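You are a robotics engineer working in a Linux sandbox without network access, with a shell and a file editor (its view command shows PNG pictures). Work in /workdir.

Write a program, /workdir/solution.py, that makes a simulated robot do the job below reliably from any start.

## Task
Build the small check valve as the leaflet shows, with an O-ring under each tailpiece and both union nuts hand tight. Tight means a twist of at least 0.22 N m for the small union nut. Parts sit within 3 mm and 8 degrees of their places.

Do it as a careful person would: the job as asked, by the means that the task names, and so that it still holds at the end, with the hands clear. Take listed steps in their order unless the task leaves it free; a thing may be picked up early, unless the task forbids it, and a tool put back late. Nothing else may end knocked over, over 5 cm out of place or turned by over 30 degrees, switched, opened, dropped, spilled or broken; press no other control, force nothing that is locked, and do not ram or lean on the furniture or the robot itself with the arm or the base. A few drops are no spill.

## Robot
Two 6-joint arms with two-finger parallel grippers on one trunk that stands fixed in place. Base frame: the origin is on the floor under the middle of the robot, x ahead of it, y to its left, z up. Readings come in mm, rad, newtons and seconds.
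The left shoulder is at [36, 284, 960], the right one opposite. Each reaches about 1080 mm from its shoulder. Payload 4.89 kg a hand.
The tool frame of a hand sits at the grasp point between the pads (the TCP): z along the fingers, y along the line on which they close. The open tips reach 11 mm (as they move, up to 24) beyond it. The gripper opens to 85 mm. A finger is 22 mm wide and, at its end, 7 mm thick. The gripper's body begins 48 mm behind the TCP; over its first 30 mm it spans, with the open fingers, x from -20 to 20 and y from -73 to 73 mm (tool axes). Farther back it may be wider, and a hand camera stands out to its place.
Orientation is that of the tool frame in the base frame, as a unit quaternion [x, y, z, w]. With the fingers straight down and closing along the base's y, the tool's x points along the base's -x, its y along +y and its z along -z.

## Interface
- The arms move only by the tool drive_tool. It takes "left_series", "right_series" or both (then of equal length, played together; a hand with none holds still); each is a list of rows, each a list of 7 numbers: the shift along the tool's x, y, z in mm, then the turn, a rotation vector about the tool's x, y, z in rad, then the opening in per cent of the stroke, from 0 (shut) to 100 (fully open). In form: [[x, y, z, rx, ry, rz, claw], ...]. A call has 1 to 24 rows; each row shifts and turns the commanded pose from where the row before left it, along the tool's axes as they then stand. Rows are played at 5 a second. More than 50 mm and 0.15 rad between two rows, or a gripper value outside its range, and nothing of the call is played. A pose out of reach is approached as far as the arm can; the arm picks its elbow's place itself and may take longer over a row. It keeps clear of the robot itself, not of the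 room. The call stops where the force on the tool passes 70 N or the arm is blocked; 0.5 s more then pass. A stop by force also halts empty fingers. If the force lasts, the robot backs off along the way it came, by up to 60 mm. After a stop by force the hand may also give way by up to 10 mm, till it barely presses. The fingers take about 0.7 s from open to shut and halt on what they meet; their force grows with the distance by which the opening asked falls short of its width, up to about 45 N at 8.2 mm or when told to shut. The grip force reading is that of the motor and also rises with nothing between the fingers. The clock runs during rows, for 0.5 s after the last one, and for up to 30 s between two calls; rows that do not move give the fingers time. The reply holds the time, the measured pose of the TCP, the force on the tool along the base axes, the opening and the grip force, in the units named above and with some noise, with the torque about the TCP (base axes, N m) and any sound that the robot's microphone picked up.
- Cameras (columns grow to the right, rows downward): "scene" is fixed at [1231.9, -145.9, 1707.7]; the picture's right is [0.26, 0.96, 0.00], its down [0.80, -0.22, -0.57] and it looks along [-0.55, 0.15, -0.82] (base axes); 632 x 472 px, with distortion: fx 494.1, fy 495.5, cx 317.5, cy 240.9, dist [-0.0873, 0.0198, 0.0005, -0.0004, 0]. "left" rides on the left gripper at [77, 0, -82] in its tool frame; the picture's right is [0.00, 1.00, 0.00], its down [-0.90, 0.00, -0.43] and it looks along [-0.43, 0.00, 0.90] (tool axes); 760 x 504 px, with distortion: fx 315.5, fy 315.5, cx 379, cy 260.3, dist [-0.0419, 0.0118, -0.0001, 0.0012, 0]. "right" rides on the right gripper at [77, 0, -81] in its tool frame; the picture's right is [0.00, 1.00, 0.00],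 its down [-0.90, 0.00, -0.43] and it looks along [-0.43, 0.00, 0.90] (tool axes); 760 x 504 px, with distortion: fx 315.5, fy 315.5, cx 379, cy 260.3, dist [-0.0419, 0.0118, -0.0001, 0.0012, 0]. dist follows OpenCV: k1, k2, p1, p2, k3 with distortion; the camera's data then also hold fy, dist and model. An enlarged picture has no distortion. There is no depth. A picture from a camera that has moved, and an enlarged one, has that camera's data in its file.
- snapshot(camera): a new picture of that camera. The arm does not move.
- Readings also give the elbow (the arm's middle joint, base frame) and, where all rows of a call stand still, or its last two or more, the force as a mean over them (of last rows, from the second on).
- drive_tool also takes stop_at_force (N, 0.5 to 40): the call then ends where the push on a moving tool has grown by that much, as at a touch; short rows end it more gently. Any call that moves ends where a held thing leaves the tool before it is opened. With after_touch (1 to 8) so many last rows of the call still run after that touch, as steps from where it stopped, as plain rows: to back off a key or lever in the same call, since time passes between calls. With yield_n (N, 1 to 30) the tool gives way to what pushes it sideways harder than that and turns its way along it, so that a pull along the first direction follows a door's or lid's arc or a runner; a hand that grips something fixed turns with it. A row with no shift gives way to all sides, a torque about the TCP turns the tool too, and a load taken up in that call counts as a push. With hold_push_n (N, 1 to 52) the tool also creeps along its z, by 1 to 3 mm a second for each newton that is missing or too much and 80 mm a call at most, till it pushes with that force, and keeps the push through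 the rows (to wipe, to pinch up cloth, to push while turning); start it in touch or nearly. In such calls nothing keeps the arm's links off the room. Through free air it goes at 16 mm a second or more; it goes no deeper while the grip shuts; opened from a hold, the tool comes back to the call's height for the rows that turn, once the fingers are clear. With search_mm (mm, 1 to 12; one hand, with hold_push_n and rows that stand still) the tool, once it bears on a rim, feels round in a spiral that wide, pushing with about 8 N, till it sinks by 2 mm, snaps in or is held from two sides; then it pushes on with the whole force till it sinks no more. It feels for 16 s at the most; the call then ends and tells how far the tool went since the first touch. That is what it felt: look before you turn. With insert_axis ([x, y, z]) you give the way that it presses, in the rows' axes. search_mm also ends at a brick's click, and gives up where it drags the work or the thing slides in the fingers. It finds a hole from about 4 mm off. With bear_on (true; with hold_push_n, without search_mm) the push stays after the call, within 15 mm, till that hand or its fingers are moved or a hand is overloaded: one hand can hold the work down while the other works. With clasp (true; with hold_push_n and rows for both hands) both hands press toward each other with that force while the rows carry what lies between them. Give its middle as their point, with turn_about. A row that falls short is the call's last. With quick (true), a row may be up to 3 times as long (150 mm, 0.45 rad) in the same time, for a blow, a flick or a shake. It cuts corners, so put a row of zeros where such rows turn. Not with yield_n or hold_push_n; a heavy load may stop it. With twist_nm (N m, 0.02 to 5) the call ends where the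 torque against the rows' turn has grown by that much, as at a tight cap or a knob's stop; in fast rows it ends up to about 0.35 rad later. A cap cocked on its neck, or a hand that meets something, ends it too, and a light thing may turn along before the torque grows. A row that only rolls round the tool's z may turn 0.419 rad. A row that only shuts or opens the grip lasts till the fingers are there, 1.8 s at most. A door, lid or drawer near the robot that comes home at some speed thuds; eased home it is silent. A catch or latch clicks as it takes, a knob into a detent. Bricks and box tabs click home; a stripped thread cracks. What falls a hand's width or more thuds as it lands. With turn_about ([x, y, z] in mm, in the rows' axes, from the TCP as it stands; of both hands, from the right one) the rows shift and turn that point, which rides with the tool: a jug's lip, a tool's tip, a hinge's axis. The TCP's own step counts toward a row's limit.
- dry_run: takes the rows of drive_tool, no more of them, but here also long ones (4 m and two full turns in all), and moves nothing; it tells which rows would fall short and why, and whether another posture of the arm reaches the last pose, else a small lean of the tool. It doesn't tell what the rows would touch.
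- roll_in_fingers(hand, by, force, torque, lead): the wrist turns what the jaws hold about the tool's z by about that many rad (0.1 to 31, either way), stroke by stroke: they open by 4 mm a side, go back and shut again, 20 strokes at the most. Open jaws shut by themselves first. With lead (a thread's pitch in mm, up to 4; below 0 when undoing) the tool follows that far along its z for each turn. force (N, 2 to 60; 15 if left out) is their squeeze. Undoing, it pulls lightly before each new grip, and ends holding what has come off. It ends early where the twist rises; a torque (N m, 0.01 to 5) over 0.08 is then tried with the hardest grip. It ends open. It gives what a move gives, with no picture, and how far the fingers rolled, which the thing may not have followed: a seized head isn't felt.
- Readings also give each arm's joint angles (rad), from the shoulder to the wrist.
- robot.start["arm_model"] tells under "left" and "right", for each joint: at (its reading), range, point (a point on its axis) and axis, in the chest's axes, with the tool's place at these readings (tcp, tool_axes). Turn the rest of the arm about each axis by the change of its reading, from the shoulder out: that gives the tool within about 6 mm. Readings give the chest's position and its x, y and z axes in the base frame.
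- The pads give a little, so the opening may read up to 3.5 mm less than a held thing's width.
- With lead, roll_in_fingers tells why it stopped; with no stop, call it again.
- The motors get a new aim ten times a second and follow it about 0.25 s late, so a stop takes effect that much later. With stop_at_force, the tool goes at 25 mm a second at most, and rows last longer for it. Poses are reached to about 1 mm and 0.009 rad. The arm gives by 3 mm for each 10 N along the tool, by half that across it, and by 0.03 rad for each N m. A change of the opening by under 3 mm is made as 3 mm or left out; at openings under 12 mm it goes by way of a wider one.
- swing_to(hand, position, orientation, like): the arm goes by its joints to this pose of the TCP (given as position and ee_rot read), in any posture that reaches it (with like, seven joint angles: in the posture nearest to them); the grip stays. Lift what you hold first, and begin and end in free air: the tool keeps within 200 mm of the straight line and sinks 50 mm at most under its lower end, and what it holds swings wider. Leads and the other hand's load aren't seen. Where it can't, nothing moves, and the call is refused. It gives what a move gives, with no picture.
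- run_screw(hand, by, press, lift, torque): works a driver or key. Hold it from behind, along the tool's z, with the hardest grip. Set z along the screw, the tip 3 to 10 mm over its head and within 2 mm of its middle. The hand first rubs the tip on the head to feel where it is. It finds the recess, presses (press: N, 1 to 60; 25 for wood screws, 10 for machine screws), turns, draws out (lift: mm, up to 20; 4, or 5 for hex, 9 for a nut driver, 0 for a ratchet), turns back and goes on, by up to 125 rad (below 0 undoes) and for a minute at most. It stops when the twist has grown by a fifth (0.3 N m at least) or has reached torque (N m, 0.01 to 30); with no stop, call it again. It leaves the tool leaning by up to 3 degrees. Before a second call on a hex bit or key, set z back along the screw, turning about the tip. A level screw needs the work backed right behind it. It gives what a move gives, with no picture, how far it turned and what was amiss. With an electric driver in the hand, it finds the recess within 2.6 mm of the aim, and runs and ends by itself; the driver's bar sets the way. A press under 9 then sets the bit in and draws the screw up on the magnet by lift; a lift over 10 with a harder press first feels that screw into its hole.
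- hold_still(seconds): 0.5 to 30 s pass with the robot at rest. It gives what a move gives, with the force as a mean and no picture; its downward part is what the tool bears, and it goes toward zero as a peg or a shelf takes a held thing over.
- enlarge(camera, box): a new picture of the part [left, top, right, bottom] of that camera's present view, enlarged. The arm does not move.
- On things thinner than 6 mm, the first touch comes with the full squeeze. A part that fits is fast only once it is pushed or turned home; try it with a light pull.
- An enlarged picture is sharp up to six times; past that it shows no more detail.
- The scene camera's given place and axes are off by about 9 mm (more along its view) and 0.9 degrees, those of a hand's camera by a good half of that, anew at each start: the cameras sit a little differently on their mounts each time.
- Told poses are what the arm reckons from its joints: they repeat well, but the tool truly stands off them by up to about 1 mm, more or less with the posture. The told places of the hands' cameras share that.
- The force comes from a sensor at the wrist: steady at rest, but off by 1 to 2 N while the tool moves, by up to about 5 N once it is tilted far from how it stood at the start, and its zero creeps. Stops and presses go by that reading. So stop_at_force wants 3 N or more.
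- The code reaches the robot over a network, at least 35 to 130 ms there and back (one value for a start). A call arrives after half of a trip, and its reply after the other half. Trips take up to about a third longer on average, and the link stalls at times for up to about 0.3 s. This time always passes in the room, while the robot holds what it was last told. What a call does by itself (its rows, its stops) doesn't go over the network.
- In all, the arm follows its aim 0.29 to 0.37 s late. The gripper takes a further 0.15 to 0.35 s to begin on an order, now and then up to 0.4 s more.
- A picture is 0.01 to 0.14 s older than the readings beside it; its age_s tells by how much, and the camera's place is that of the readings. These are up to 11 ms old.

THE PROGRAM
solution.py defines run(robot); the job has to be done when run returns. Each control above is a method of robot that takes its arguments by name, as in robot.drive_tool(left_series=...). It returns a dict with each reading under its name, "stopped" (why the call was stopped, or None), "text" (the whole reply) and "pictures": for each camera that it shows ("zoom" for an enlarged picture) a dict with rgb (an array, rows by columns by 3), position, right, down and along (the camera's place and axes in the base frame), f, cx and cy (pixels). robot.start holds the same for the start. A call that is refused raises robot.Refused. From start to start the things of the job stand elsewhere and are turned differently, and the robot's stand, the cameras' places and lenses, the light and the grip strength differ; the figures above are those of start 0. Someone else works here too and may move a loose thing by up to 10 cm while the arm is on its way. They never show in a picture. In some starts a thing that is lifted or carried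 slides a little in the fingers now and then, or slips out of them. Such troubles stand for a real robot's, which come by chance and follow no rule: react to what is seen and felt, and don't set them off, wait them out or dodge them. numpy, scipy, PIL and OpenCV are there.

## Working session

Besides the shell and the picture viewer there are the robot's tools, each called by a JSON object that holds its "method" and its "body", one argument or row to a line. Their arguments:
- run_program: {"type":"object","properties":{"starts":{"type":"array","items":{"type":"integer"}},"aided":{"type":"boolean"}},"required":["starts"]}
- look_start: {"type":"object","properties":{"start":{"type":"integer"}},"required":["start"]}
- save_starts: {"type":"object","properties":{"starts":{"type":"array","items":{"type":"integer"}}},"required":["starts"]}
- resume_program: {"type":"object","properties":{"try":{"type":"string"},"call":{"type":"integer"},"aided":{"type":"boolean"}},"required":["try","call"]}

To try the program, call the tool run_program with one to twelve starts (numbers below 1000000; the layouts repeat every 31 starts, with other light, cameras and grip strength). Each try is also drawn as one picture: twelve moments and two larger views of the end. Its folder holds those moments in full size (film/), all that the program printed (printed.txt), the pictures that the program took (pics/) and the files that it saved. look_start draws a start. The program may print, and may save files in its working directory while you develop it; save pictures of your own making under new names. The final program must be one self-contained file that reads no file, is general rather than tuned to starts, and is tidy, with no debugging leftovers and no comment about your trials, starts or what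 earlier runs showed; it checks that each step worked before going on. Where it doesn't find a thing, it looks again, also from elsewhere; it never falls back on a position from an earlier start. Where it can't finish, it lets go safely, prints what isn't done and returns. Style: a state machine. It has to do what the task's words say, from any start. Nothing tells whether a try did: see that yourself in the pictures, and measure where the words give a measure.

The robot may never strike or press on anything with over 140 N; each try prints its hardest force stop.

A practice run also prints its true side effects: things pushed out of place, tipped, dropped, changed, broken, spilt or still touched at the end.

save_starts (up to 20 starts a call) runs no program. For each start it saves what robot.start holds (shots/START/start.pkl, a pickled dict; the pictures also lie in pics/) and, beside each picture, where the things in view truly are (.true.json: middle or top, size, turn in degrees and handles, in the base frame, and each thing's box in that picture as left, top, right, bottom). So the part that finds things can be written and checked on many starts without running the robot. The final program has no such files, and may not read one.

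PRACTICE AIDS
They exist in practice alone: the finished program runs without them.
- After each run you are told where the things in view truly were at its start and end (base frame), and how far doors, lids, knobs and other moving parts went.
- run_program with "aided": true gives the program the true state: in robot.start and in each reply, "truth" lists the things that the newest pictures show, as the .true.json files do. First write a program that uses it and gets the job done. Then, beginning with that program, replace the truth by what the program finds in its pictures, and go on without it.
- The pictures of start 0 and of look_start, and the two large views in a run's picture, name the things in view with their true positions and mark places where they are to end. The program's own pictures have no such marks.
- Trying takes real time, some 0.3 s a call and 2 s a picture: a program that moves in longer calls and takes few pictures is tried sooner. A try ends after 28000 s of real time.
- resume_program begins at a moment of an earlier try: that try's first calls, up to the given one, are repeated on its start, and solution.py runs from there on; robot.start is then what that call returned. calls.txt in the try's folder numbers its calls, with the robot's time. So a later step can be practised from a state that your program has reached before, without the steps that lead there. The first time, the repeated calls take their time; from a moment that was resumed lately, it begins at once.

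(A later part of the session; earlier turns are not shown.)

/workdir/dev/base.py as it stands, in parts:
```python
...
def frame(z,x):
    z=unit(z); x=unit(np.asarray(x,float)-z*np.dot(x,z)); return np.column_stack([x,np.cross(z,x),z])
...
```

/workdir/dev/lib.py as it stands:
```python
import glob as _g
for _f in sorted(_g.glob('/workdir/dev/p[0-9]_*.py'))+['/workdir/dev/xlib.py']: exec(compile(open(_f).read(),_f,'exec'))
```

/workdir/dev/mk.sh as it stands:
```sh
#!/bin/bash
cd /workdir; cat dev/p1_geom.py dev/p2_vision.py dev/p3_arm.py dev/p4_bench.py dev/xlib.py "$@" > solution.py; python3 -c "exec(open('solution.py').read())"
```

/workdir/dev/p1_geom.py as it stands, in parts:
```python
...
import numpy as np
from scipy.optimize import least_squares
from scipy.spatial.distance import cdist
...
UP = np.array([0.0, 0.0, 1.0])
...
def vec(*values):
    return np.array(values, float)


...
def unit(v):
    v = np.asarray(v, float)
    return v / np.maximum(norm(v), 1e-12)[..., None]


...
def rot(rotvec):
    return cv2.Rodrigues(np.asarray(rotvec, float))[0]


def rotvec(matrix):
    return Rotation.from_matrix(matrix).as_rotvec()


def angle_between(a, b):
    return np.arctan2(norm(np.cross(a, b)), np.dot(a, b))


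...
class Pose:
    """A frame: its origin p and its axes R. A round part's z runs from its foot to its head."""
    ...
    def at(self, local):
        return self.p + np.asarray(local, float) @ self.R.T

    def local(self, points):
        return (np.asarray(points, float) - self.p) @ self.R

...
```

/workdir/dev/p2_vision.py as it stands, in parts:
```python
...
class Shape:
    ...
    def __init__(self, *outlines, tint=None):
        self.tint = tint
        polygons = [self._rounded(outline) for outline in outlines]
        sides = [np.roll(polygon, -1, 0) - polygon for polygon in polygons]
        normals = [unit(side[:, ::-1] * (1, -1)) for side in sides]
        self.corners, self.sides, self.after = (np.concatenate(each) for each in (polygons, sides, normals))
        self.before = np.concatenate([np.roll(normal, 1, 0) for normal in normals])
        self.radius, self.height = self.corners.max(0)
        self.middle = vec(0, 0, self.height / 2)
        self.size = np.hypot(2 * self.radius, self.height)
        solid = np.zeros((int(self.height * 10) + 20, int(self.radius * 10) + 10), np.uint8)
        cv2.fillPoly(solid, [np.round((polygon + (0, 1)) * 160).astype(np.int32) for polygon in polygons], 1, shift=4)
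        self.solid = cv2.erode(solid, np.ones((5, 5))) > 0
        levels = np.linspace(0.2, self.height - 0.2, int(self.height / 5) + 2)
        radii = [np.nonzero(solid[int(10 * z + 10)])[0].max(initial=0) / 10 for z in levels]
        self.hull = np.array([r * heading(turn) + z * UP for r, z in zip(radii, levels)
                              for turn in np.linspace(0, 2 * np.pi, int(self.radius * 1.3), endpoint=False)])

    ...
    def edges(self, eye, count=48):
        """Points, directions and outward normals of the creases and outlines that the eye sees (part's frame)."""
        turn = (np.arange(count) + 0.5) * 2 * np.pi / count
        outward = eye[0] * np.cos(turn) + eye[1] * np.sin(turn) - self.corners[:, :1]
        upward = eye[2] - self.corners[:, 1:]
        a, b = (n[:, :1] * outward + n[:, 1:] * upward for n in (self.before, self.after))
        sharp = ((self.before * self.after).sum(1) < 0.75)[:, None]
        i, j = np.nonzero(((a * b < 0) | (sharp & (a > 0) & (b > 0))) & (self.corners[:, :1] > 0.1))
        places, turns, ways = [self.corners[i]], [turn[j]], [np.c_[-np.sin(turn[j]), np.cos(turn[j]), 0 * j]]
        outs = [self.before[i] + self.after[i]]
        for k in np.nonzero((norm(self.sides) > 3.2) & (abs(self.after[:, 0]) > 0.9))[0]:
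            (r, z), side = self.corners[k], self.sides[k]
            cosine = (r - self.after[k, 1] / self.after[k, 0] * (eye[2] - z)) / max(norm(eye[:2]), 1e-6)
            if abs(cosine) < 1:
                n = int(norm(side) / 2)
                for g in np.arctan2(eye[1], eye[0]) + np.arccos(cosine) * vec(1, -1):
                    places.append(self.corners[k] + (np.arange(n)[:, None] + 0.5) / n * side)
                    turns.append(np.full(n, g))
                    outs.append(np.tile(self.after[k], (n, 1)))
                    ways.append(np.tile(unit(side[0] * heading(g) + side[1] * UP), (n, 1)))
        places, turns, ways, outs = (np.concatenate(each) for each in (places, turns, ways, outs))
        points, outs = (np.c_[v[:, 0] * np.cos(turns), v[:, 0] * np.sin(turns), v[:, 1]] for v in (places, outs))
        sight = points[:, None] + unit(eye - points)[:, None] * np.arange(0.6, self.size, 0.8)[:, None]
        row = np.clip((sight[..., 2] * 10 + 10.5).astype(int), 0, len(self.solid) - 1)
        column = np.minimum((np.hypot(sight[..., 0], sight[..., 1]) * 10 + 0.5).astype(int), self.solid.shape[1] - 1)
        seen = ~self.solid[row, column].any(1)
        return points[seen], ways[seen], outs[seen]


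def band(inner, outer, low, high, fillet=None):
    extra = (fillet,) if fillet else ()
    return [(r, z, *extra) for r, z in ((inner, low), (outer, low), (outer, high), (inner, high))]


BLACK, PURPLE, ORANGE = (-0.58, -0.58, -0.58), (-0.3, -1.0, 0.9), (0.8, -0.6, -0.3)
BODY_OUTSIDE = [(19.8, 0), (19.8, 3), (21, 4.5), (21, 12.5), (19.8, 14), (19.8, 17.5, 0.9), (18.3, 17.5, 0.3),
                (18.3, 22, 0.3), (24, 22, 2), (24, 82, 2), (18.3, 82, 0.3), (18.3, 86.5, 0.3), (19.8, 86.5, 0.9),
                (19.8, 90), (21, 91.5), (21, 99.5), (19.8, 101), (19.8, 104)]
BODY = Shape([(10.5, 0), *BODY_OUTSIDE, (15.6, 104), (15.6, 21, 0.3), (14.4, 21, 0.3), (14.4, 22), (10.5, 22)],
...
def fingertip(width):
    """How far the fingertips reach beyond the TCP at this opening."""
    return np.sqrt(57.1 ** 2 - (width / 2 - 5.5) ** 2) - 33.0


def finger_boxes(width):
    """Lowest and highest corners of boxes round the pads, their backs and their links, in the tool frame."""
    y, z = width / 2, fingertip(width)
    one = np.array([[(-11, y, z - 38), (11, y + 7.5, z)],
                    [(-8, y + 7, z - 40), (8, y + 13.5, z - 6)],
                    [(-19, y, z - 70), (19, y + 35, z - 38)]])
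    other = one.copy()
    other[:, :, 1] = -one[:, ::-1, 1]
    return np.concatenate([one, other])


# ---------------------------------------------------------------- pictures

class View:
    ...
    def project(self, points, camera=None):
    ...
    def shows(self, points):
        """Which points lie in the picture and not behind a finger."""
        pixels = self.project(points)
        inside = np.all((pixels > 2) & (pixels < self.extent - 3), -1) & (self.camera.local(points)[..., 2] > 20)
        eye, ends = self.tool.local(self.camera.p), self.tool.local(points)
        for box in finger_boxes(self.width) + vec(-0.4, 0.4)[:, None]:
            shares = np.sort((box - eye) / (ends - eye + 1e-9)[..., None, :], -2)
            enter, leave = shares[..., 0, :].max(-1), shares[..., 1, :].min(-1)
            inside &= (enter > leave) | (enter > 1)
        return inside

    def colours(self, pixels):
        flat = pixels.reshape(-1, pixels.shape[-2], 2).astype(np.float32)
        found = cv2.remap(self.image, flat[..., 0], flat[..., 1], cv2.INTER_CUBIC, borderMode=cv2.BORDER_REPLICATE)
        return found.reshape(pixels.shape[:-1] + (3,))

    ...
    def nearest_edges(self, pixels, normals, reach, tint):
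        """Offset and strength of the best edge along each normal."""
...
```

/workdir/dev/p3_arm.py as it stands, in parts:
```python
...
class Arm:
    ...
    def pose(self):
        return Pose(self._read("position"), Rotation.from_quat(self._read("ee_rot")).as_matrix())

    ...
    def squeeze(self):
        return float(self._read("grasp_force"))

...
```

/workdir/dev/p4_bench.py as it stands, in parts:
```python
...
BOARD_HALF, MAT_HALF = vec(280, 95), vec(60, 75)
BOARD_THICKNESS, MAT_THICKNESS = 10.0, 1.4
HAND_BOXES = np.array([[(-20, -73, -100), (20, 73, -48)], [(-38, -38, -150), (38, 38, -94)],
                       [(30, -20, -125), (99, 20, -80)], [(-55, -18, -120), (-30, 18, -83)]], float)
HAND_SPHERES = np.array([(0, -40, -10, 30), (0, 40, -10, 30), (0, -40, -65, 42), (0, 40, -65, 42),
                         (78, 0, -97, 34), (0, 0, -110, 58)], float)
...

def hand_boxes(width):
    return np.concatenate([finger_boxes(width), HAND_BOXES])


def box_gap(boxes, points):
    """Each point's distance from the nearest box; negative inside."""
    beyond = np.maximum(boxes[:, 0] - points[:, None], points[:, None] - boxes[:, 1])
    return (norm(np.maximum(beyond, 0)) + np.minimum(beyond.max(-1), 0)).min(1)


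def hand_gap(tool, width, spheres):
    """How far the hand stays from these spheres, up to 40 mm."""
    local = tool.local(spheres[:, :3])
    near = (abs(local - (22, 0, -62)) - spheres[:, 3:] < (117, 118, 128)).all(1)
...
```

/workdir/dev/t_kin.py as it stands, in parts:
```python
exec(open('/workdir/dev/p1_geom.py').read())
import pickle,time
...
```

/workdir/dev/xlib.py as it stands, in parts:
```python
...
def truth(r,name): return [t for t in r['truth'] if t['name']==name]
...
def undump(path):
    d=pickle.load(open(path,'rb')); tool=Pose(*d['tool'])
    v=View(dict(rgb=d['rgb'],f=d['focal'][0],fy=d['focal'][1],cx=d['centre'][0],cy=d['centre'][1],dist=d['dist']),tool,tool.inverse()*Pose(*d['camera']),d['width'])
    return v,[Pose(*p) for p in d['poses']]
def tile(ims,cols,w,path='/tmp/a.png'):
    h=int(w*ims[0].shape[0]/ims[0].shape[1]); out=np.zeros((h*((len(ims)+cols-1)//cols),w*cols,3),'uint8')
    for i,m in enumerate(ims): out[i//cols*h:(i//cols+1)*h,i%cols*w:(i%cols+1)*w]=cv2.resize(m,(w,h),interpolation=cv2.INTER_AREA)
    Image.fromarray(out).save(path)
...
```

{"method": "run_program", "body": {
  "starts": [32,34,36,38,39,43],
  "aided": true
}}

```text
start 32: the program ran to its end; ended at 98 s after 58 calls; force stops 0; side effects: none; picture: runs/031_start32/film.png
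truly, at the start (base frame, mm): clear valve body middle [770.0, 147.0, 784.0], turned 174.0 degrees; grey ball cage middle [825.0, -27.0, 795.0], turned 35.0 degrees; orange check ball middle [749.0, -19.0, 783.0], turned 69.0 degrees; thick seat seal middle [845.0, -110.0, 781.0], turned 0.0 degrees; small tailpiece middle [711.0, -147.0, 784.0], turned 51.0 degrees; small tailpiece middle [599.0, -82.0, 783.0], turned -73.0 degrees; white seat carrier middle [696.0, -29.0, 785.0], turned 76.0 degrees; thin o-ring middle [515.0, -15.0, 780.0], turned 0.0 degrees; small union nut middle [905.0, -8.0, 782.0], turned 109.0 degrees; thin o-ring middle [515.0, -100.0, 780.0], turned 0.0 degrees; small union nut middle [1031.0, -145.0, 779.0], turned 141.0 degrees; clear check valve middle [600.0, 174.0, 791.0], turned 66.0 degrees; outlet union nut middle [656.0, 149.0, 791.0], turned 66.0 degrees; outlet tailpiece middle [673.0, 141.0, 791.0], turned -114.0 degrees; inlet union nut middle [545.0, 198.0, 791.0], turned -114.0 degrees; inlet tailpiece middle [528.0, 206.0, 791.0], turned 66.0 degrees
truly, at the end (base frame, mm): clear valve body middle [770.0, 147.0, 784.0], turned 174.0 degrees; grey ball cage middle [825.0, -27.0, 795.0], turned 35.0 degrees; orange check ball middle [749.0, -19.0, 783.0], turned 69.0 degrees; thick seat seal middle [845.0, -110.0, 781.0], turned 0.0 degrees; small tailpiece middle [711.0, -147.0, 784.0], turned 51.0 degrees; small tailpiece middle [599.0, -82.0, 783.0], turned -73.0 degrees; white seat carrier middle [696.0, -29.0, 785.0], turned 76.0 degrees; thin o-ring middle [515.0, -15.0, 780.0], turned 0.0 degrees; small union nut middle [905.0, -8.0, 782.0], turned 109.0 degrees; thin o-ring middle [515.0, -100.0, 780.0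], turned 0.0 degrees; small union nut middle [1031.0, -145.0, 779.0], turned 141.0 degrees; blue parts tray middle [975.0, 115.0, 770.0], turned 2.0 degrees; red desk sign middle [829.0, 296.0, 807.0], turned -16.0 degrees; wooden dowel middle [1025.0, 225.0, 764.0], turned 6.0 degrees; desk sign back leaf middle [835.0, 315.0, 807.0], turned to 0.0 degrees (shut -20.0, open 0.0); plywood valve board middle [750.0, -60.0, 769.0], turned 0.0 degrees
truly, parts that move: desk sign back leaf turns from -20 (shut) to 0 (open) degrees: 0 at the start, 0 to 0 on the way, 0 at the end
right calib [ 2.37 -0.33  1.82] [0.01 0.03 0.09] [515.66 -99.9  779.89 515.92 -14.83 779.88] rms 0.09 12
left calib [-2.61 -5.58 -5.67] [-0.29  0.3  -0.04] [ 514.93 -100.06  779.    515.14  -14.95  778.93] rms 0.09 12

start 34: the program ran to its end; ended at 94 s after 58 calls; force stops 0; side effects: none; picture: runs/031_start34/film.png
truly, at the start (base frame, mm): clear valve body middle [767.0, -38.0, 823.0], turned -87.0 degrees; grey ball cage middle [933.0, -129.0, 795.0], turned -157.0 degrees; orange check ball middle [713.0, -128.0, 783.0], turned 158.0 degrees; thick seat seal middle [845.0, -160.0, 781.0], turned 0.0 degrees; small tailpiece middle [592.0, -35.0, 783.0], turned 7.0 degrees; small tailpiece middle [588.0, -216.0, 780.0], turned -166.0 degrees; white seat carrier middle [620.0, -117.0, 783.0], turned -164.0 degrees; thin o-ring middle [515.0, -65.0, 780.0], turned 0.0 degrees; small union nut middle [920.0, -65.0, 782.0], turned 0.0 degrees; thin o-ring middle [515.0, -150.0, 780.0], turned 0.0 degrees; small union nut middle [937.0, -227.0, 777.0], turned -57.0 degrees; valve leaflet middle [574.0, 377.0, 893.0], turned 1.0 degrees; inlet union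 nut middle [545.0, 148.0, 791.0], turned -114.0 degrees; inlet tailpiece middle [528.0, 156.0, 791.0], turned 66.0 degrees; clear check valve middle [600.0, 124.0, 791.0], turned 66.0 degrees; outlet union nut middle [656.0, 99.0, 791.0], turned 66.0 degrees
truly, at the end (base frame, mm): clear valve body middle [767.0, -38.0, 823.0], turned -87.0 degrees; grey ball cage middle [933.0, -129.0, 795.0], turned -157.0 degrees; orange check ball middle [713.0, -128.0, 783.0], turned 158.0 degrees; thick seat seal middle [845.0, -160.0, 781.0], turned 0.0 degrees; small tailpiece middle [592.0, -35.0, 783.0], turned 7.0 degrees; small tailpiece middle [588.0, -216.0, 780.0], turned -166.0 degrees; white seat carrier middle [620.0, -117.0, 783.0], turned -164.0 degrees; thin o-ring middle [515.0, -65.0, 780.0], turned 0.0 degrees; small union nut middle [920.0, -65.0, 782.0], turned 0.0 degrees; thin o-ring middle [515.0, -150.0, 780.0], turned 0.0 degrees; small union nut middle [937.0, -227.0, 777.0], turned -57.0 degrees; blue parts tray middle [975.0, 65.0, 770.0], turned 2.0 degrees; red desk sign middle [829.0, 246.0, 807.0], turned -16.0 degrees; wooden dowel middle [1025.0, 175.0, 764.0], turned 6.0 degrees; desk sign back leaf middle [835.0, 265.0, 807.0], turned to 0.0 degrees (shut -20.0, open 0.0); outlet tailpiece middle [673.0, 91.0, 791.0], turned -114.0 degrees
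truly, parts that move: desk sign back leaf turns from -20 (shut) to 0 (open) degrees: 0 at the start, 0 to 0 on the way, 0 at the end
right calib [-2.31  4.27  2.27] [0.08 0.06 0.16] [ 515.39 -149.91  779.19  515.62  -64.87  779.15] rms 0.07 12
left calib [ 6.49  6.34 -8.54] [0.68 0.15 0.43] [ 515.08 -149.99  778.96  515.31  -65.05  778.86] rms 0.11 12

start 36: the program ran to its end; ended at 91 s after 58 calls; force stops 0; side effects: none; picture: runs/031_start36/film.png
truly, at the start (base frame, mm): clear valve body middle [742.0, 297.0, 785.0], turned -3.0 degrees; grey ball cage middle [856.0, 117.0, 795.0], turned -112.0 degrees; orange check ball middle [633.0, 168.0, 781.0], turned -172.0 degrees; thick seat seal middle [845.0, 40.0, 781.0], turned 0.0 degrees; small tailpiece middle [587.0, 55.0, 783.0], turned -127.0 degrees; small tailpiece middle [783.0, 4.0, 784.0], turned 56.0 degrees; white seat carrier middle [675.0, 98.0, 784.0], turned 38.0 degrees; thin o-ring middle [515.0, 135.0, 780.0], turned 0.0 degrees; small union nut middle [920.0, 135.0, 782.0], turned 0.0 degrees; thin o-ring middle [515.0, 50.0, 780.0], turned 0.0 degrees; small union nut middle [963.0, 63.0, 782.0], turned -71.0 degrees; valve leaflet middle [570.0, 536.0, 893.0], turned -2.0 degrees; clear check valve middle [600.0, 324.0, 791.0], turned 66.0 degrees; inlet union nut middle [545.0, 348.0, 791.0], turned -114.0 degrees; outlet union nut middle [656.0, 299.0, 791.0], turned 66.0 degrees; inlet tailpiece middle [528.0, 356.0, 791.0], turned 66.0 degrees
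truly, at the end (base frame, mm): clear valve body middle [742.0, 297.0, 785.0], turned -3.0 degrees; grey ball cage middle [856.0, 117.0, 795.0], turned -112.0 degrees; orange check ball middle [633.0, 168.0, 781.0], turned -172.0 degrees; thick seat seal middle [845.0, 40.0, 781.0], turned 0.0 degrees; small tailpiece middle [587.0, 55.0, 783.0], turned -127.0 degrees; small tailpiece middle [783.0, 4.0, 784.0], turned 56.0 degrees; white seat carrier middle [675.0, 98.0, 784.0], turned 38.0 degrees; thin o-ring middle [515.0, 135.0, 780.0], turned 0.0 degrees; small union nut middle [920.0, 135.0, 782.0], turned 0.0 degrees; thin o-ring middle [515.0, 50.0, 780.0], turned 0.0 degrees; small union nut middle [963.0, 63.0, 782.0], turned -71.0 degrees; blue parts tray middle [975.0, 265.0, 770.0], turned 2.0 degrees; wooden dowel middle [1025.0, 375.0, 764.0], turned 6.0 degrees; plywood valve board middle [750.0, 90.0, 769.0], turned 0.0 degrees; red desk sign middle [829.0, 446.0, 807.0], turned -16.0 degrees; desk sign back leaf middle [835.0, 465.0, 807.0], turned to 0.0 degrees (shut -20.0, open 0.0)
truly, parts that move: desk sign back leaf turns from -20 (shut) to 0 (open) degrees: 0 at the start, 0 to 0 on the way, 0 at the end
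right calib [ 0.56 -1.22 -0.26] [-0.31  0.07  0.34] [515.11  50.28 779.59 515.27 135.47 779.62] rms 0.13 12
left calib [-0.38 -0.07  2.28] [ 0.26 -0.06  0.24] [514.81  50.34 778.83 514.98 135.31 779.07] rms 0.07 12

start 38: the program ran to its end; ended at 97 s after 58 calls; force stops 0; side effects: none; picture: runs/031_start38/film.png
truly, at the start (base frame, mm): clear valve body middle [668.0, 125.0, 823.0], turned -76.0 degrees; grey ball cage middle [756.0, 50.0, 795.0], turned -27.0 degrees; orange check ball middle [503.0, 193.0, 771.0], turned 117.0 degrees; thick seat seal middle [745.0, -10.0, 781.0], turned 0.0 degrees; small tailpiece middle [483.0, 145.0, 780.0], turned -13.0 degrees; small tailpiece middle [568.0, -66.0, 780.0], turned -15.0 degrees; white seat carrier middle [677.0, 48.0, 785.0], turned -13.0 degrees; thin o-ring middle [415.0, 85.0, 780.0], turned 0.0 degrees; small union nut middle [820.0, 85.0, 782.0], turned 0.0 degrees; thin o-ring middle [415.0, 0.0, 780.0], turned 0.0 degrees; small union nut middle [896.0, 52.0, 782.0], turned -95.0 degrees; plywood valve board middle [650.0, 40.0, 769.0], turned 0.0 degrees; clear check valve middle [500.0, 274.0, 791.0], turned 66.0 degrees; inlet union nut middle [445.0, 298.0, 791.0], turned -114.0 degrees; outlet union nut middle [556.0, 249.0, 791.0], turned 66.0 degrees; inlet tailpiece middle [428.0, 306.0, 791.0], turned 66.0 degrees
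truly, at the end (base frame, mm): clear valve body middle [668.0, 125.0, 823.0], turned -76.0 degrees; grey ball cage middle [756.0, 50.0, 795.0], turned -27.0 degrees; orange check ball middle [503.0, 193.0, 771.0], turned 117.0 degrees; thick seat seal middle [745.0, -10.0, 781.0], turned 0.0 degrees; small tailpiece middle [483.0, 145.0, 780.0], turned -13.0 degrees; small tailpiece middle [568.0, -66.0, 780.0], turned -15.0 degrees; white seat carrier middle [677.0, 48.0, 785.0], turned -13.0 degrees; thin o-ring middle [415.0, 85.0, 780.0], turned 0.0 degrees; small union nut middle [820.0, 85.0, 782.0], turned 0.0 degrees; thin o-ring middle [415.0, 0.0, 780.0], turned 0.0 degrees; small union nut middle [896.0, 52.0, 782.0], turned -95.0 degrees; blue parts tray middle [875.0, 215.0, 770.0], turned 2.0 degrees; wooden dowel middle [925.0, 325.0, 764.0], turned 6.0 degrees; grey tailpiece middle [1140.0, 210.0, 820.0], turned -180.0 degrees; red desk sign middle [729.0, 396.0, 807.0], turned -16.0 degrees; grey union nut middle [1140.0, 210.0, 801.0], turned 0.0 degrees
right calib [ 2.11 -2.53  1.11] [-0.42 -0.15 -0.19] [414.69   0.16 778.79 414.69  85.35 778.94] rms 0.14 12
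left calib [-1.34 -1.94  0.87] [-0.23  0.15 -0.7 ] [414.61  -0.73 779.04 414.62  84.36 779.04] rms 0.09 12

start 39: the program ran to its end; ended at 95 s after 59 calls; force stops 0; side effects: none; picture: runs/031_start39/film.png
truly, at the start (base frame, mm): clear valve body middle [690.0, 101.0, 784.0], turned 178.0 degrees; grey ball cage middle [750.0, -137.0, 796.0], turned 167.0 degrees; orange check ball middle [644.0, -161.0, 783.0], turned 130.0 degrees; thick seat seal middle [795.0, -160.0, 781.0], turned 0.0 degrees; small tailpiece middle [535.0, -4.0, 780.0], turned 107.0 degrees; small tailpiece middle [533.0, -111.0, 783.0], turned 143.0 degrees; white seat carrier middle [697.0, -113.0, 785.0], turned 103.0 degrees; thin o-ring middle [465.0, -65.0, 780.0], turned 0.0 degrees; small union nut middle [856.0, -53.0, 782.0], turned -108.0 degrees; thin o-ring middle [465.0, -150.0, 780.0], turned 0.0 degrees; small union nut middle [949.0, -127.0, 782.0], turned 20.0 degrees; valve leaflet middle [524.0, 316.0, 893.0], turned 1.0 degrees; outlet union nut middle [606.0, 99.0, 791.0], turned 66.0 degrees; clear check valve middle [550.0, 124.0, 791.0], turned 66.0 degrees; outlet tailpiece middle [623.0, 91.0, 791.0], turned -114.0 degrees; red desk sign middle [779.0, 246.0, 807.0], turned -16.0 degrees
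truly, at the end (base frame, mm): clear valve body middle [690.0, 101.0, 784.0], turned 178.0 degrees; grey ball cage middle [750.0, -137.0, 796.0], turned 167.0 degrees; orange check ball middle [644.0, -161.0, 783.0], turned 130.0 degrees; thick seat seal middle [795.0, -160.0, 781.0], turned 0.0 degrees; small tailpiece middle [535.0, -4.0, 780.0], turned 107.0 degrees; small tailpiece middle [533.0, -111.0, 783.0], turned 143.0 degrees; white seat carrier middle [697.0, -113.0, 785.0], turned 103.0 degrees; thin o-ring middle [465.0, -65.0, 780.0], turned 0.0 degrees; small union nut middle [856.0, -53.0, 782.0], turned -108.0 degrees; thin o-ring middle [465.0, -150.0, 780.0], turned 0.0 degrees; small union nut middle [949.0, -127.0, 782.0], turned 20.0 degrees; blue parts tray middle [925.0, 65.0, 770.0], turned 2.0 degrees; red desk sign middle [779.0, 246.0, 807.0], turned -16.0 degrees; wooden dowel middle [975.0, 175.0, 764.0], turned 6.0 degrees; desk sign back leaf middle [785.0, 265.0, 807.0], turned to 0.0 degrees (shut -20.0, open 0.0); outlet tailpiece middle [623.0, 91.0, 791.0], turned -114.0 degrees
truly, parts that move: desk sign back leaf turns from -20 (shut) to 0 (open) degrees: 0 at the start, 0 to 0 on the way, 0 at the end
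right calib [-1.47  2.88 -1.46] [-0.45 -0.47 -0.52] [ 465.43 -150.25  778.9   465.    -64.93  779.04] rms 0.15 12
left calib [-3.76 -0.49  1.68] [ 0.01  0.04 -0.85] [ 465.82 -149.67  779.29  465.24  -64.61  779.24] rms 0.08 12

start 43: the program ran to its end; ended at 95 s after 58 calls; force stops 0; side effects: none; picture: runs/031_start43/film.png
truly, at the start (base frame, mm): clear valve body middle [724.0, -42.0, 823.0], turned -27.0 degrees; grey ball cage middle [799.0, -97.0, 796.0], turned -13.0 degrees; orange check ball middle [656.0, -111.0, 781.0], turned -33.0 degrees; thick seat seal middle [845.0, -160.0, 781.0], turned 0.0 degrees; small tailpiece middle [598.0, -23.0, 783.0], turned 0.0 degrees; small tailpiece middle [598.0, -217.0, 780.0], turned 58.0 degrees; white seat carrier middle [736.0, -137.0, 785.0], turned -165.0 degrees; thin o-ring middle [515.0, -65.0, 780.0], turned 0.0 degrees; small union nut middle [903.0, -148.0, 782.0], turned -100.0 degrees; thin o-ring middle [515.0, -150.0, 780.0], turned 0.0 degrees; small union nut middle [939.0, -62.0, 782.0], turned -69.0 degrees; valve leaflet middle [572.0, 373.0, 893.0], turned 1.0 degrees; inlet tailpiece middle [528.0, 156.0, 791.0], turned 66.0 degrees; inlet union nut middle [545.0, 148.0, 791.0], turned -114.0 degrees; clear check valve middle [600.0, 124.0, 791.0], turned 66.0 degrees; outlet union nut middle [656.0, 99.0, 791.0], turned 66.0 degrees
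truly, at the end (base frame, mm): clear valve body middle [724.0, -42.0, 823.0], turned -27.0 degrees; grey ball cage middle [799.0, -97.0, 796.0], turned -13.0 degrees; orange check ball middle [656.0, -111.0, 781.0], turned -33.0 degrees; thick seat seal middle [845.0, -160.0, 781.0], turned 0.0 degrees; small tailpiece middle [598.0, -23.0, 783.0], turned 0.0 degrees; small tailpiece middle [598.0, -217.0, 780.0], turned 58.0 degrees; white seat carrier middle [736.0, -137.0, 785.0], turned -165.0 degrees; thin o-ring middle [515.0, -65.0, 780.0], turned 0.0 degrees; small union nut middle [903.0, -148.0, 782.0], turned -100.0 degrees; thin o-ring middle [515.0, -150.0, 780.0], turned 0.0 degrees; small union nut middle [939.0, -62.0, 782.0], turned -69.0 degrees; blue parts tray middle [975.0, 65.0, 770.0], turned 2.0 degrees; red desk sign middle [829.0, 246.0, 807.0], turned -16.0 degrees; wooden dowel middle [1025.0, 175.0, 764.0], turned 6.0 degrees; desk sign back leaf middle [835.0, 265.0, 807.0], turned to 0.0 degrees (shut -20.0, open 0.0); outlet tailpiece middle [673.0, 91.0, 791.0], turned -114.0 degrees
truly, parts that move: desk sign back leaf turns from -20 (shut) to 0 (open) degrees: 0 at the start, 0 to 0 on the way, 0 at the end
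right calib [ 3.46 -4.72 -0.28] [-0.09 -0.67 -0.18] [ 515.12 -149.18  779.47  514.7   -64.11  779.57] rms 0.10 12
left calib [ 3.54  0.43 -5.7 ] [-0.16 -0.3  -0.45] [ 514.85 -150.3   779.38  514.34  -65.2   779.27] rms 0.12 12
```

```bash
cd /workdir; ls -la --time-style=full-iso runs/031_start*/{v001_cal.jpg,v018_survey.jpg} | awk '{print $7,$9}'
```

```text
04:01:23.850743254 runs/031_start32/v001_cal.jpg
04:03:37.862748152 runs/031_start32/v018_survey.jpg
04:01:58.452025464 runs/031_start34/v001_cal.jpg
04:04:01.324232760 runs/031_start34/v018_survey.jpg
04:01:18.042743042 runs/031_start36/v001_cal.jpg
04:03:26.830085076 runs/031_start36/v018_survey.jpg
04:01:23.574258113 runs/031_start38/v001_cal.jpg
04:03:34.226847286 runs/031_start38/v018_survey.jpg
04:01:57.854744497 runs/031_start39/v001_cal.jpg
04:04:00.172497819 runs/031_start39/v018_survey.jpg
04:01:17.592123280 runs/031_start43/v001_cal.jpg
04:03:30.082747868 runs/031_start43/v018_survey.jpg
```

```bash
cd /workdir; cat > dev/p5_survey.py <<'EOF'


# ---------------------------------------------------------------- the survey: finding everything in wide pictures

def refine_board(board, views):
    """Draws the edges of the mat and of the board onto those of the pictures."""
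    points, ways = [], []
    for half, height in ((MAT_HALF, MAT_THICKNESS), (BOARD_HALF, 0)):
        corners = np.c_[half * ((1, 1), (-1, 1), (-1, -1), (1, -1), (1, 1)), np.full(5, height)]
        for a, b in itertools.pairwise(corners):
            points += list(np.linspace(a, b, 32)[1:-1])
            ways += [unit(a - b)] * 30
    points, ways = np.array(points), np.array(ways)
    on_mat = np.arange(len(points)) < 120

    def moved(x):
        return Pose(board.p + x[:3], rot(UP * x[3] / 200) @ board.R)

    for reach, used in ((14, on_mat), (8, on_mat), (6, ...), (3, ...), (2, ...)):
        slopes, misses = [], []
        for view in views:
            shown = view.shows(board.at(points[used]))
            if shown.any():
                pixels = view.project(board.at(points[used][shown]))
                normals = unit(view.project(board.at((points + ways)[used][shown])) - pixels)[:, ::-1] * (1, -1)
                misses.append(view.nearest_edges(pixels, normals, reach, None)[0])
                shifts = [view.project(moved(x).at(points[used][shown])) - pixels for x in np.eye(4)]
                slopes.append((np.array(shifts) * normals).sum(2).T)
        slopes, misses = np.concatenate(slopes), np.concatenate(misses)
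        board = moved(least_squares(lambda x: slopes @ x - misses, np.zeros(4), loss="cauchy", f_scale=reach / 4).x)
    return board


class Sheet:
    """A picture laid flat on a level grid over the work place, in the board's frame."""
    CELL = 1.5
    LOW, HIGH, LEVEL = vec(-450, -290), vec(520, 430), 10.0
    GRID = np.dstack(np.meshgrid(*(np.arange(low, high, 1.5) for low, high in zip(LOW, HIGH)), LEVEL)).squeeze()

    def __init__(self, view, board):
        points = board.at(self.GRID)
        self.eye = board.local(view.camera.p)
        self.shown = cv2.erode(view.shows(points).astype(np.uint8), np.ones((5, 5))).astype(np.float32)
        self.image = view.colours(view.project(points))
        self.slopes = (cv2.Sobel(self.image, -1, 1, 0) + 1j * cv2.Sobel(self.image, -1, 0, 1)) / 8
        self._edges = {}

    def cells(self, points):
        """Where the points show on the sheet, as column + j * row."""
        flat = self.eye + (points - self.eye) * (self.LEVEL - self.eye[2]) / (points[..., 2:] - self.eye[2])
        return (flat[..., :2] - self.LOW) @ (1, 1j) / self.CELL

    def edges(self, tint):
        """Edge directions as complex numbers, as long as the edge is clear; doubled angles without a tint."""
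        if tint not in self._edges:
            ways = -self.slopes @ tint if tint else (self.slopes ** 2).sum(2)
            ways = (ways / (abs(ways) + (6 if tint else 16)) * self.shown).astype(np.complex64)
            self._edges[tint] = cv2.GaussianBlur(ways[..., None].view(np.float32), (0, 0), 0.6).view(np.complex64)[..., 0]
        return self._edges[tint]

    def raised(self, image, height):
        """An image on this sheet as it lies on the level grid at another height."""
        origin, step = self.cells(np.array([[*self.LOW, height], [*(self.LOW + self.CELL), height]]))
        scale = (step - origin).real
        warp = np.array([[scale, 0, origin.real], [0, scale, origin.imag]])
        return cv2.warpAffine(image, warp, image.shape[1::-1], flags=cv2.INTER_LINEAR | cv2.WARP_INVERSE_MAP)


def relief(sheets):
    """Points of the edges on which the pictures agree, each at the height where they agree best."""
    layers = [np.dstack([sheet.edges(BLACK).real, sheet.edges(BLACK).imag, sheet.shown]) for sheet in sheets]
    best, heights = np.zeros((2, *Sheet.GRID.shape[:2]), np.float32)
    for height in np.arange(-12, 135, 3.0):
        raised = [sheet.raised(layer, height) for sheet, layer in zip(sheets, layers)]
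        total, squares = sum(raised), sum(layer * layer for layer in raised)
        count, pairs = total[..., 2], total * total - squares
        agreement = (pairs[..., 0] + pairs[..., 1]) / np.maximum(count * (count - 1), 6)
        agreement = cv2.GaussianBlur(agreement, (0, 0), 2)
        heights[agreement > best] = height
        best = np.maximum(best, agreement)
    return best, heights
EOF
cat > dev/t5.py <<'EOF'
exec(open('/workdir/dev/lib.py').read())
import glob
RUNS=sorted(glob.glob('/workdir/runs/03[01]_start*'))
def load(r):
    T=pickle.load(open(r+'/truth.pkl','rb')); return [undump(f)[0] for f in sorted(glob.glob(r+'/v*survey.pkl'))],Pose(*T['board']),T['truth']
if __name__=='__main__':
  ims=[]
  for r in RUNS:
    vs,b,T=load(r); t=time.time(); b2=refine_board(b,vs); t1=time.time(); print(r[-7:],b.p,b2.p,np.degrees(rotvec(b2.R)[2]).round(2))
    if len(ims)<4:
      sh=[Sheet(v,b2) for v in vs]; t2=time.time(); best,h=relief(sh); print(t1-t,t2-t1,time.time()-t2)
      im=cv2.applyColorMap(np.clip((h+12)*2,0,255).astype('uint8'),cv2.COLORMAP_TURBO)[...,::-1]*(best>.1)[...,None]
      ims.append(im[::-1])
  tile(ims,2,800)
EOF
python3 dev/t5.py
```

```text
_start0 [696. -12. 770.] [698.6  -10.36 766.71] 0.11
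0.08127427101135254 3.1158506870269775 1.2350623607635498
start10 [748.  -8. 770.] [749.54  -9.9  769.04] -0.1
0.07547140121459961 3.0669703483581543 1.332517385482788
start32 [752. -60. 770.] [750.7  -59.8  769.49] -0.21
0.08560609817504883 3.0480268001556396 1.4135394096374512
start34 [ 748. -108.  770.] [ 750.21 -110.18  768.44] -0.18
0.06475067138671875 3.0703041553497314 1.2888598442077637
start36 [748.  88. 770.] [749.34  91.14 768.93] -0.06
start38 [648.  40. 770.] [649.45  39.95 769.64] -0.07
start39 [ 696. -104.  770.] [ 700.45 -110.14  769.23] 0.2
start43 [ 748. -104.  770.] [ 749.97 -108.85  768.24] 0.37
```

View /tmp/a.png

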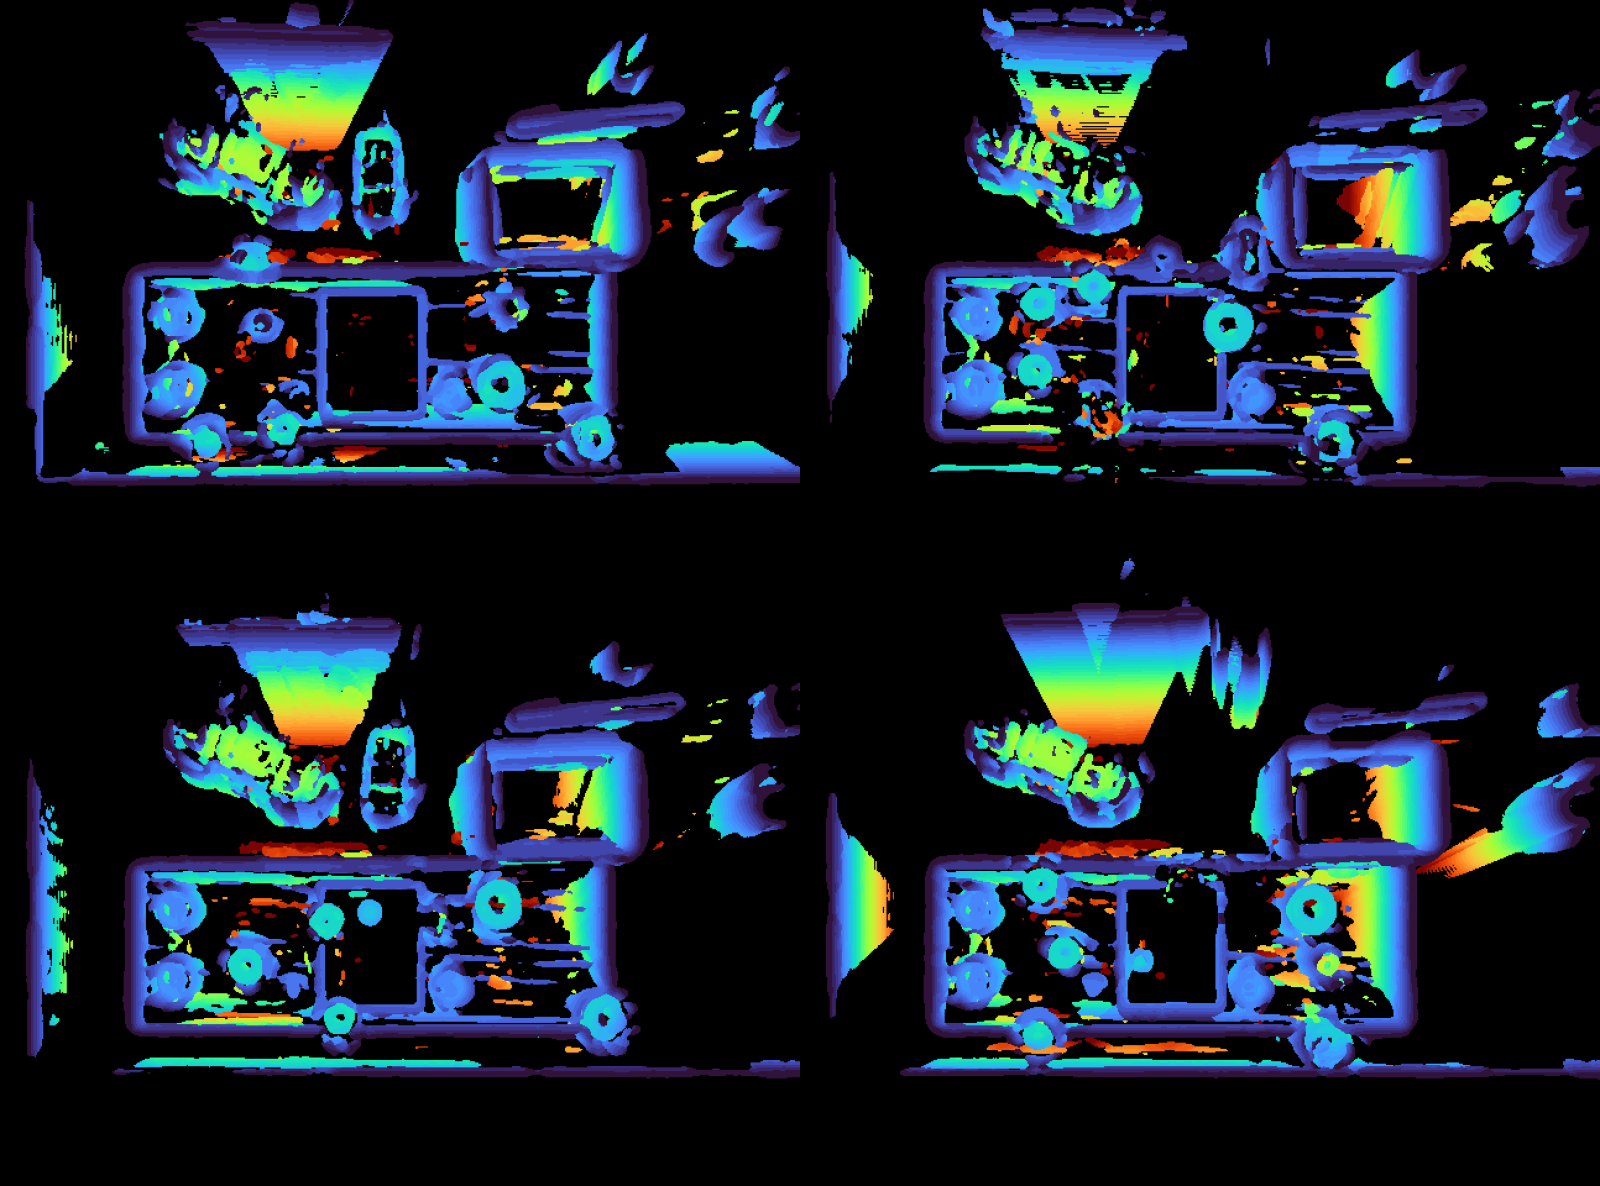

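```bash
cd /workdir; python3 - <<'EOF'
s=open('dev/p4_bench.py').read()
a=s.index('HAND_BOXES = '); b=s.index('HAND_SPHERES')
hb=s[a:b]; s=s[:a]+s[b:]
a=s.index('def hand_boxes'); b=s.index('def box_gap'); s=s[:a]+s[b:]
open('dev/p4_bench.py','w').write(s)
s=open('dev/p2_vision.py').read()
a=s.index('def finger_boxes'); b=s.index('# ---------------------------------------------------------------- pictures')
s=s[:a]+'''def hand_boxes(width):
    """Lowest and highest corners of boxes round the pads, their backs and links, the palm and the camera."""
    y, z = width / 2, fingertip(width)
    one = np.array([[(-11, y, z - 38), (11, y + 7.5, z)],
                    [(-8, y + 7, z - 40), (8, y + 13.5, z - 6)],
                    [(-19, y, z - 70), (19, y + 35, z - 38)]])
    other = one.copy()
    other[:, :, 1] = -one[:, ::-1, 1]
    return np.r_[one, other, [[(-20, -73, -100), (20, 73, -48)], [(-38, -38, -150), (38, 38, -94)],
                              [(30, -20, -125), (99, 20, -80)], [(-55, -18, -120), (-30, 18, -83)]]]


'''+s[b:]
s=s.replace("for box in finger_boxes(self.width) + vec","for box in hand_boxes(self.width)[:7] + vec")
open('dev/p2_vision.py','w').write(s)
EOF
cat > dev/p5_survey.py <<'EOF'


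# ---------------------------------------------------------------- the survey: finding everything in wide pictures

WOOD = (0.7, 0.0, -0.7)


def refine_board(board, views):
    """Draws the outline of the mat, and then the far edges of the board too, onto those of the pictures."""
    def rectangle(half, height):
        corners = np.c_[half * ((1, 1), (-1, 1), (-1, -1), (1, -1), (1, 1)), np.full(5, height)]
        sides = list(itertools.pairwise(corners))
        return (np.concatenate([np.linspace(a, b, 32)[1:-1] for a, b in sides]),
                np.repeat([unit(b - a) for a, b in sides], 30, 0))

    def moved(x):
        return Pose(board.p + x[:3], rot(UP * x[3] / 200) @ board.R)

    mat, plywood = (*rectangle(MAT_HALF, MAT_THICKNESS), BLACK), (*rectangle(BOARD_HALF, 0), WOOD)
    for reach, outlines in ((16, [mat]), (8, [mat]), (5, [mat, plywood]), (3, [mat, plywood]), (2, [mat, plywood])):
        slopes, misses = [], []
        for view, (points, ways, tint) in itertools.product(views, outlines):
            far = ((points - board.local(view.camera.p)) * np.cross(ways, UP)).sum(1) > 0
            used = view.shows(board.at(points)) & (far | (tint == BLACK))
            if used.any():
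                pixels = view.project(board.at(points[used]))
                normals = unit(view.project(board.at((points + ways)[used])) - pixels)[:, ::-1] * (-1, 1)
                misses.append(view.nearest_edges(pixels, normals, reach, tint)[0])
                shifts = [view.project(moved(x).at(points[used])) - pixels for x in np.eye(4)]
                slopes.append((np.array(shifts) * normals).sum(2).T)
        slopes, misses = np.concatenate(slopes), np.concatenate(misses)
        board = moved(least_squares(lambda x: slopes @ x - misses, np.zeros(4), loss="cauchy", f_scale=reach / 4).x)
    return board


class Sheet:
    """A picture laid flat on a level grid over the work place. Places are in the board's frame."""
    CELL, LEVEL, TILE = 1.5, 10.0, 40
    LOW, COUNT = vec(-450, -270), (640, 440)

    def __init__(self, view, board):
        points = board.at(self.places(np.dstack(np.meshgrid(*map(np.arange, self.COUNT))), self.LEVEL))
        self.eye = board.local(view.camera.p)
        shown = cv2.erode(view.shows(points[2::4, 2::4]).astype(np.float32), np.ones((3, 3)))
        self.shown = cv2.resize(shown, self.COUNT)
        self.image = view.colours(view.project(points))
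        self.slopes = (cv2.Sobel(self.image, -1, 1, 0) + 1j * cv2.Sobel(self.image, -1, 0, 1)) / 8
        self._edges = {}

    @classmethod
    def places(cls, cells, heights):
        return np.concatenate([cls.LOW + cls.CELL * cells, np.broadcast_to(heights, cells.shape[:-1])[..., None]], -1)

    def cells(self, points):
        """Where the points show on the sheet, as column + j * row."""
        flat = self.eye + (points - self.eye) * (self.LEVEL - self.eye[2]) / (points[..., 2:] - self.eye[2])
        return (flat[..., :2] - self.LOW) @ (1, 1j) / self.CELL

    def edges(self, tint):
        """Edge directions as complex numbers, as long as the edge is clear; doubled angles without a tint."""
        if tint not in self._edges:
            ways = -self.slopes @ tint if tint else (self.slopes ** 2).sum(2)
            ways *= self.shown / (abs(ways) + (6 if tint else 16))
            real, imaginary = (cv2.GaussianBlur(part.astype(np.float32), (0, 0), 0.6) for part in (ways.real, ways.imag))
            self._edges[tint] = real + 1j * imaginary
        return self._edges[tint]

    def raised(self, image, height, back=False):
        """An image on this sheet as it lies on the grid at another height, or the other way round."""
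        origin, step = self.cells(self.places(vec((0, 0), (1, 1)), height))
        scale, origin = (step - origin).real, origin * image.shape[1] / self.COUNT[0]
        flags = cv2.INTER_LINEAR | (0 if back else cv2.WARP_INVERSE_MAP)
        return cv2.warpAffine(image, vec((scale, 0, origin.real), (0, scale, origin.imag)), image.shape[1::-1], flags=flags)

    def agreement(self, shape, pose, steps):
        """How well the edges agree with the part, and whether it shows, for a square of shifts by whole cells."""
        points, ways, outs = shape.sketch(pose.local(self.eye))
        cells, along, outward = (self.cells(pose.at(points + each)) for each in (0, 0.1 * ways, 0.1 * outs))
        normals = 1j * (along - cells) / abs(along - cells)
        normals = normals * np.sign((normals.conj() * (outward - cells)).real) if shape.tint else normals ** 2
        columns, rows = (np.clip(np.round(each).astype(int), 0, count - steps)
                         for each, count in zip((cells.real, cells.imag), self.COUNT))
        edges, shown = (sliding_window_view(each, (steps, steps)) for each in (self.edges(shape.tint), self.shown))
        weights = normals.conj().astype(np.complex64) / len(points)
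        return np.tensordot(weights, edges[rows, columns], 1).real, shown[rows[::8], columns[::8]].mean(0)


def relief(groups):
    """Points of the edges on which both hands' sheets agree, and agree better than elsewhere on their sight lines."""
    sheets, heights, volume = sum(groups, []), np.arange(-12, 135, 3.0), []
    layers = {sheet: np.dstack([sheet.edges(BLACK).real, sheet.edges(BLACK).imag, sheet.shown]) for sheet in sheets}
    for height in heights:
        left, right = (sum(sheet.raised(layers[sheet], height) for sheet in group) for group in groups)
        pairs = left * right
        agreement = (pairs[..., 0] + pairs[..., 1]) / np.maximum(pairs[..., 2], 3)
        volume.append(cv2.GaussianBlur(agreement, (0, 0), 2)[::2, ::2] - height / 3000)
    votes = np.zeros_like(volume)
    for sheet in sheets:
        best = np.max([sheet.raised(layer, height, back=True) for layer, height in zip(volume, heights)], 0)
        votes += [layer > 0.93 * sheet.raised(best, height) for layer, height in zip(volume, heights)]
    levels, rows, columns = np.nonzero((votes >= len(sheets) - 1) & (np.array(volume) > 0.08))
    return Sheet.places(2 * np.c_[columns, rows], heights[levels])
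EOF
python3 - <<'EOF'
s=open('/workdir/dev/p1_geom.py').read()
s=s.replace("from scipy.optimize","from numpy.lib.stride_tricks import sliding_window_view\nfrom scipy.optimize")
open('/workdir/dev/p1_geom.py','w').write(s)
s=open('/workdir/dev/p2_vision.py').read()
s=s.replace('''        return points[seen], ways[seen], outs[seen]

''','''        return points[seen], ways[seen], outs[seen]

    def sketch(self, eye):
        """The edges as a far eye in about that direction sees them; quick."""
        eye = eye - self.middle
        slant = round(angle_between(eye, UP) / 0.1)
        if slant not in self._sketches:
            far = self.middle + 380 * vec(np.sin(0.1 * slant), 0, np.cos(0.1 * slant))
            self._sketches[slant] = np.array(self.edges(far, 30))
        return self._sketches[slant] @ rot(UP * np.arctan2(eye[1], eye[0])).T

''').replace('''        self.tint = tint
''','''        self.tint, self._sketches = tint, {}
''')
open('/workdir/dev/p2_vision.py','w').write(s)
s=open('/workdir/dev/t5.py').read()
a=s.index("      sh=[Sheet")
s=s[:a]+'''      sh=[Sheet(v,b2) for v in vs]; t2=time.time(); P=relief([sh[:3],sh[3:]]); print(t1-t,t2-t1,time.time()-t2,len(P))
      h=np.full((220,320),-99.); c=((P[:,:2]-Sheet.LOW)/3).round().astype(int); np.maximum.at(h,(c[:,1],c[:,0]),P[:,2])
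      im=cv2.applyColorMap(np.clip((h+12)*2,0,255).astype('uint8'),cv2.COLORMAP_TURBO)[...,::-1]*(h>-99)[...,None]
      ims.append(im[::-1])
  tile(ims,2,640)
'''
open('/workdir/dev/t5.py','w').write(s)
EOF
python3 dev/t5.py
```

```text
_start0 [696. -12. 770.] [698.53 -10.53 766.57] 0.18
0.0978691577911377 0.5130877494812012 1.258056640625 15617
start10 [748.  -8. 770.] [749.68 -10.17 768.53] -0.36
0.08307337760925293 0.4343597888946533 1.4223873615264893 14588
start32 [752. -60. 770.] [749.63 -60.02 769.09] -0.18
0.11154723167419434 0.4796419143676758 1.491758108139038 14387
start34 [ 748. -108.  770.] [ 750.24 -110.28  768.12] -0.12
0.07998776435852051 0.39078378677368164 1.3332161903381348 13927
start36 [748.  88. 770.] [749.5   91.07 768.77] -0.02
start38 [648.  40. 770.] [649.52  40.12 769.24] -0.03
start39 [ 696. -104.  770.] [ 700.5  -110.29  768.93] 0.25
start43 [ 748. -104.  770.] [ 749.9  -108.81  768.12] 0.24
```

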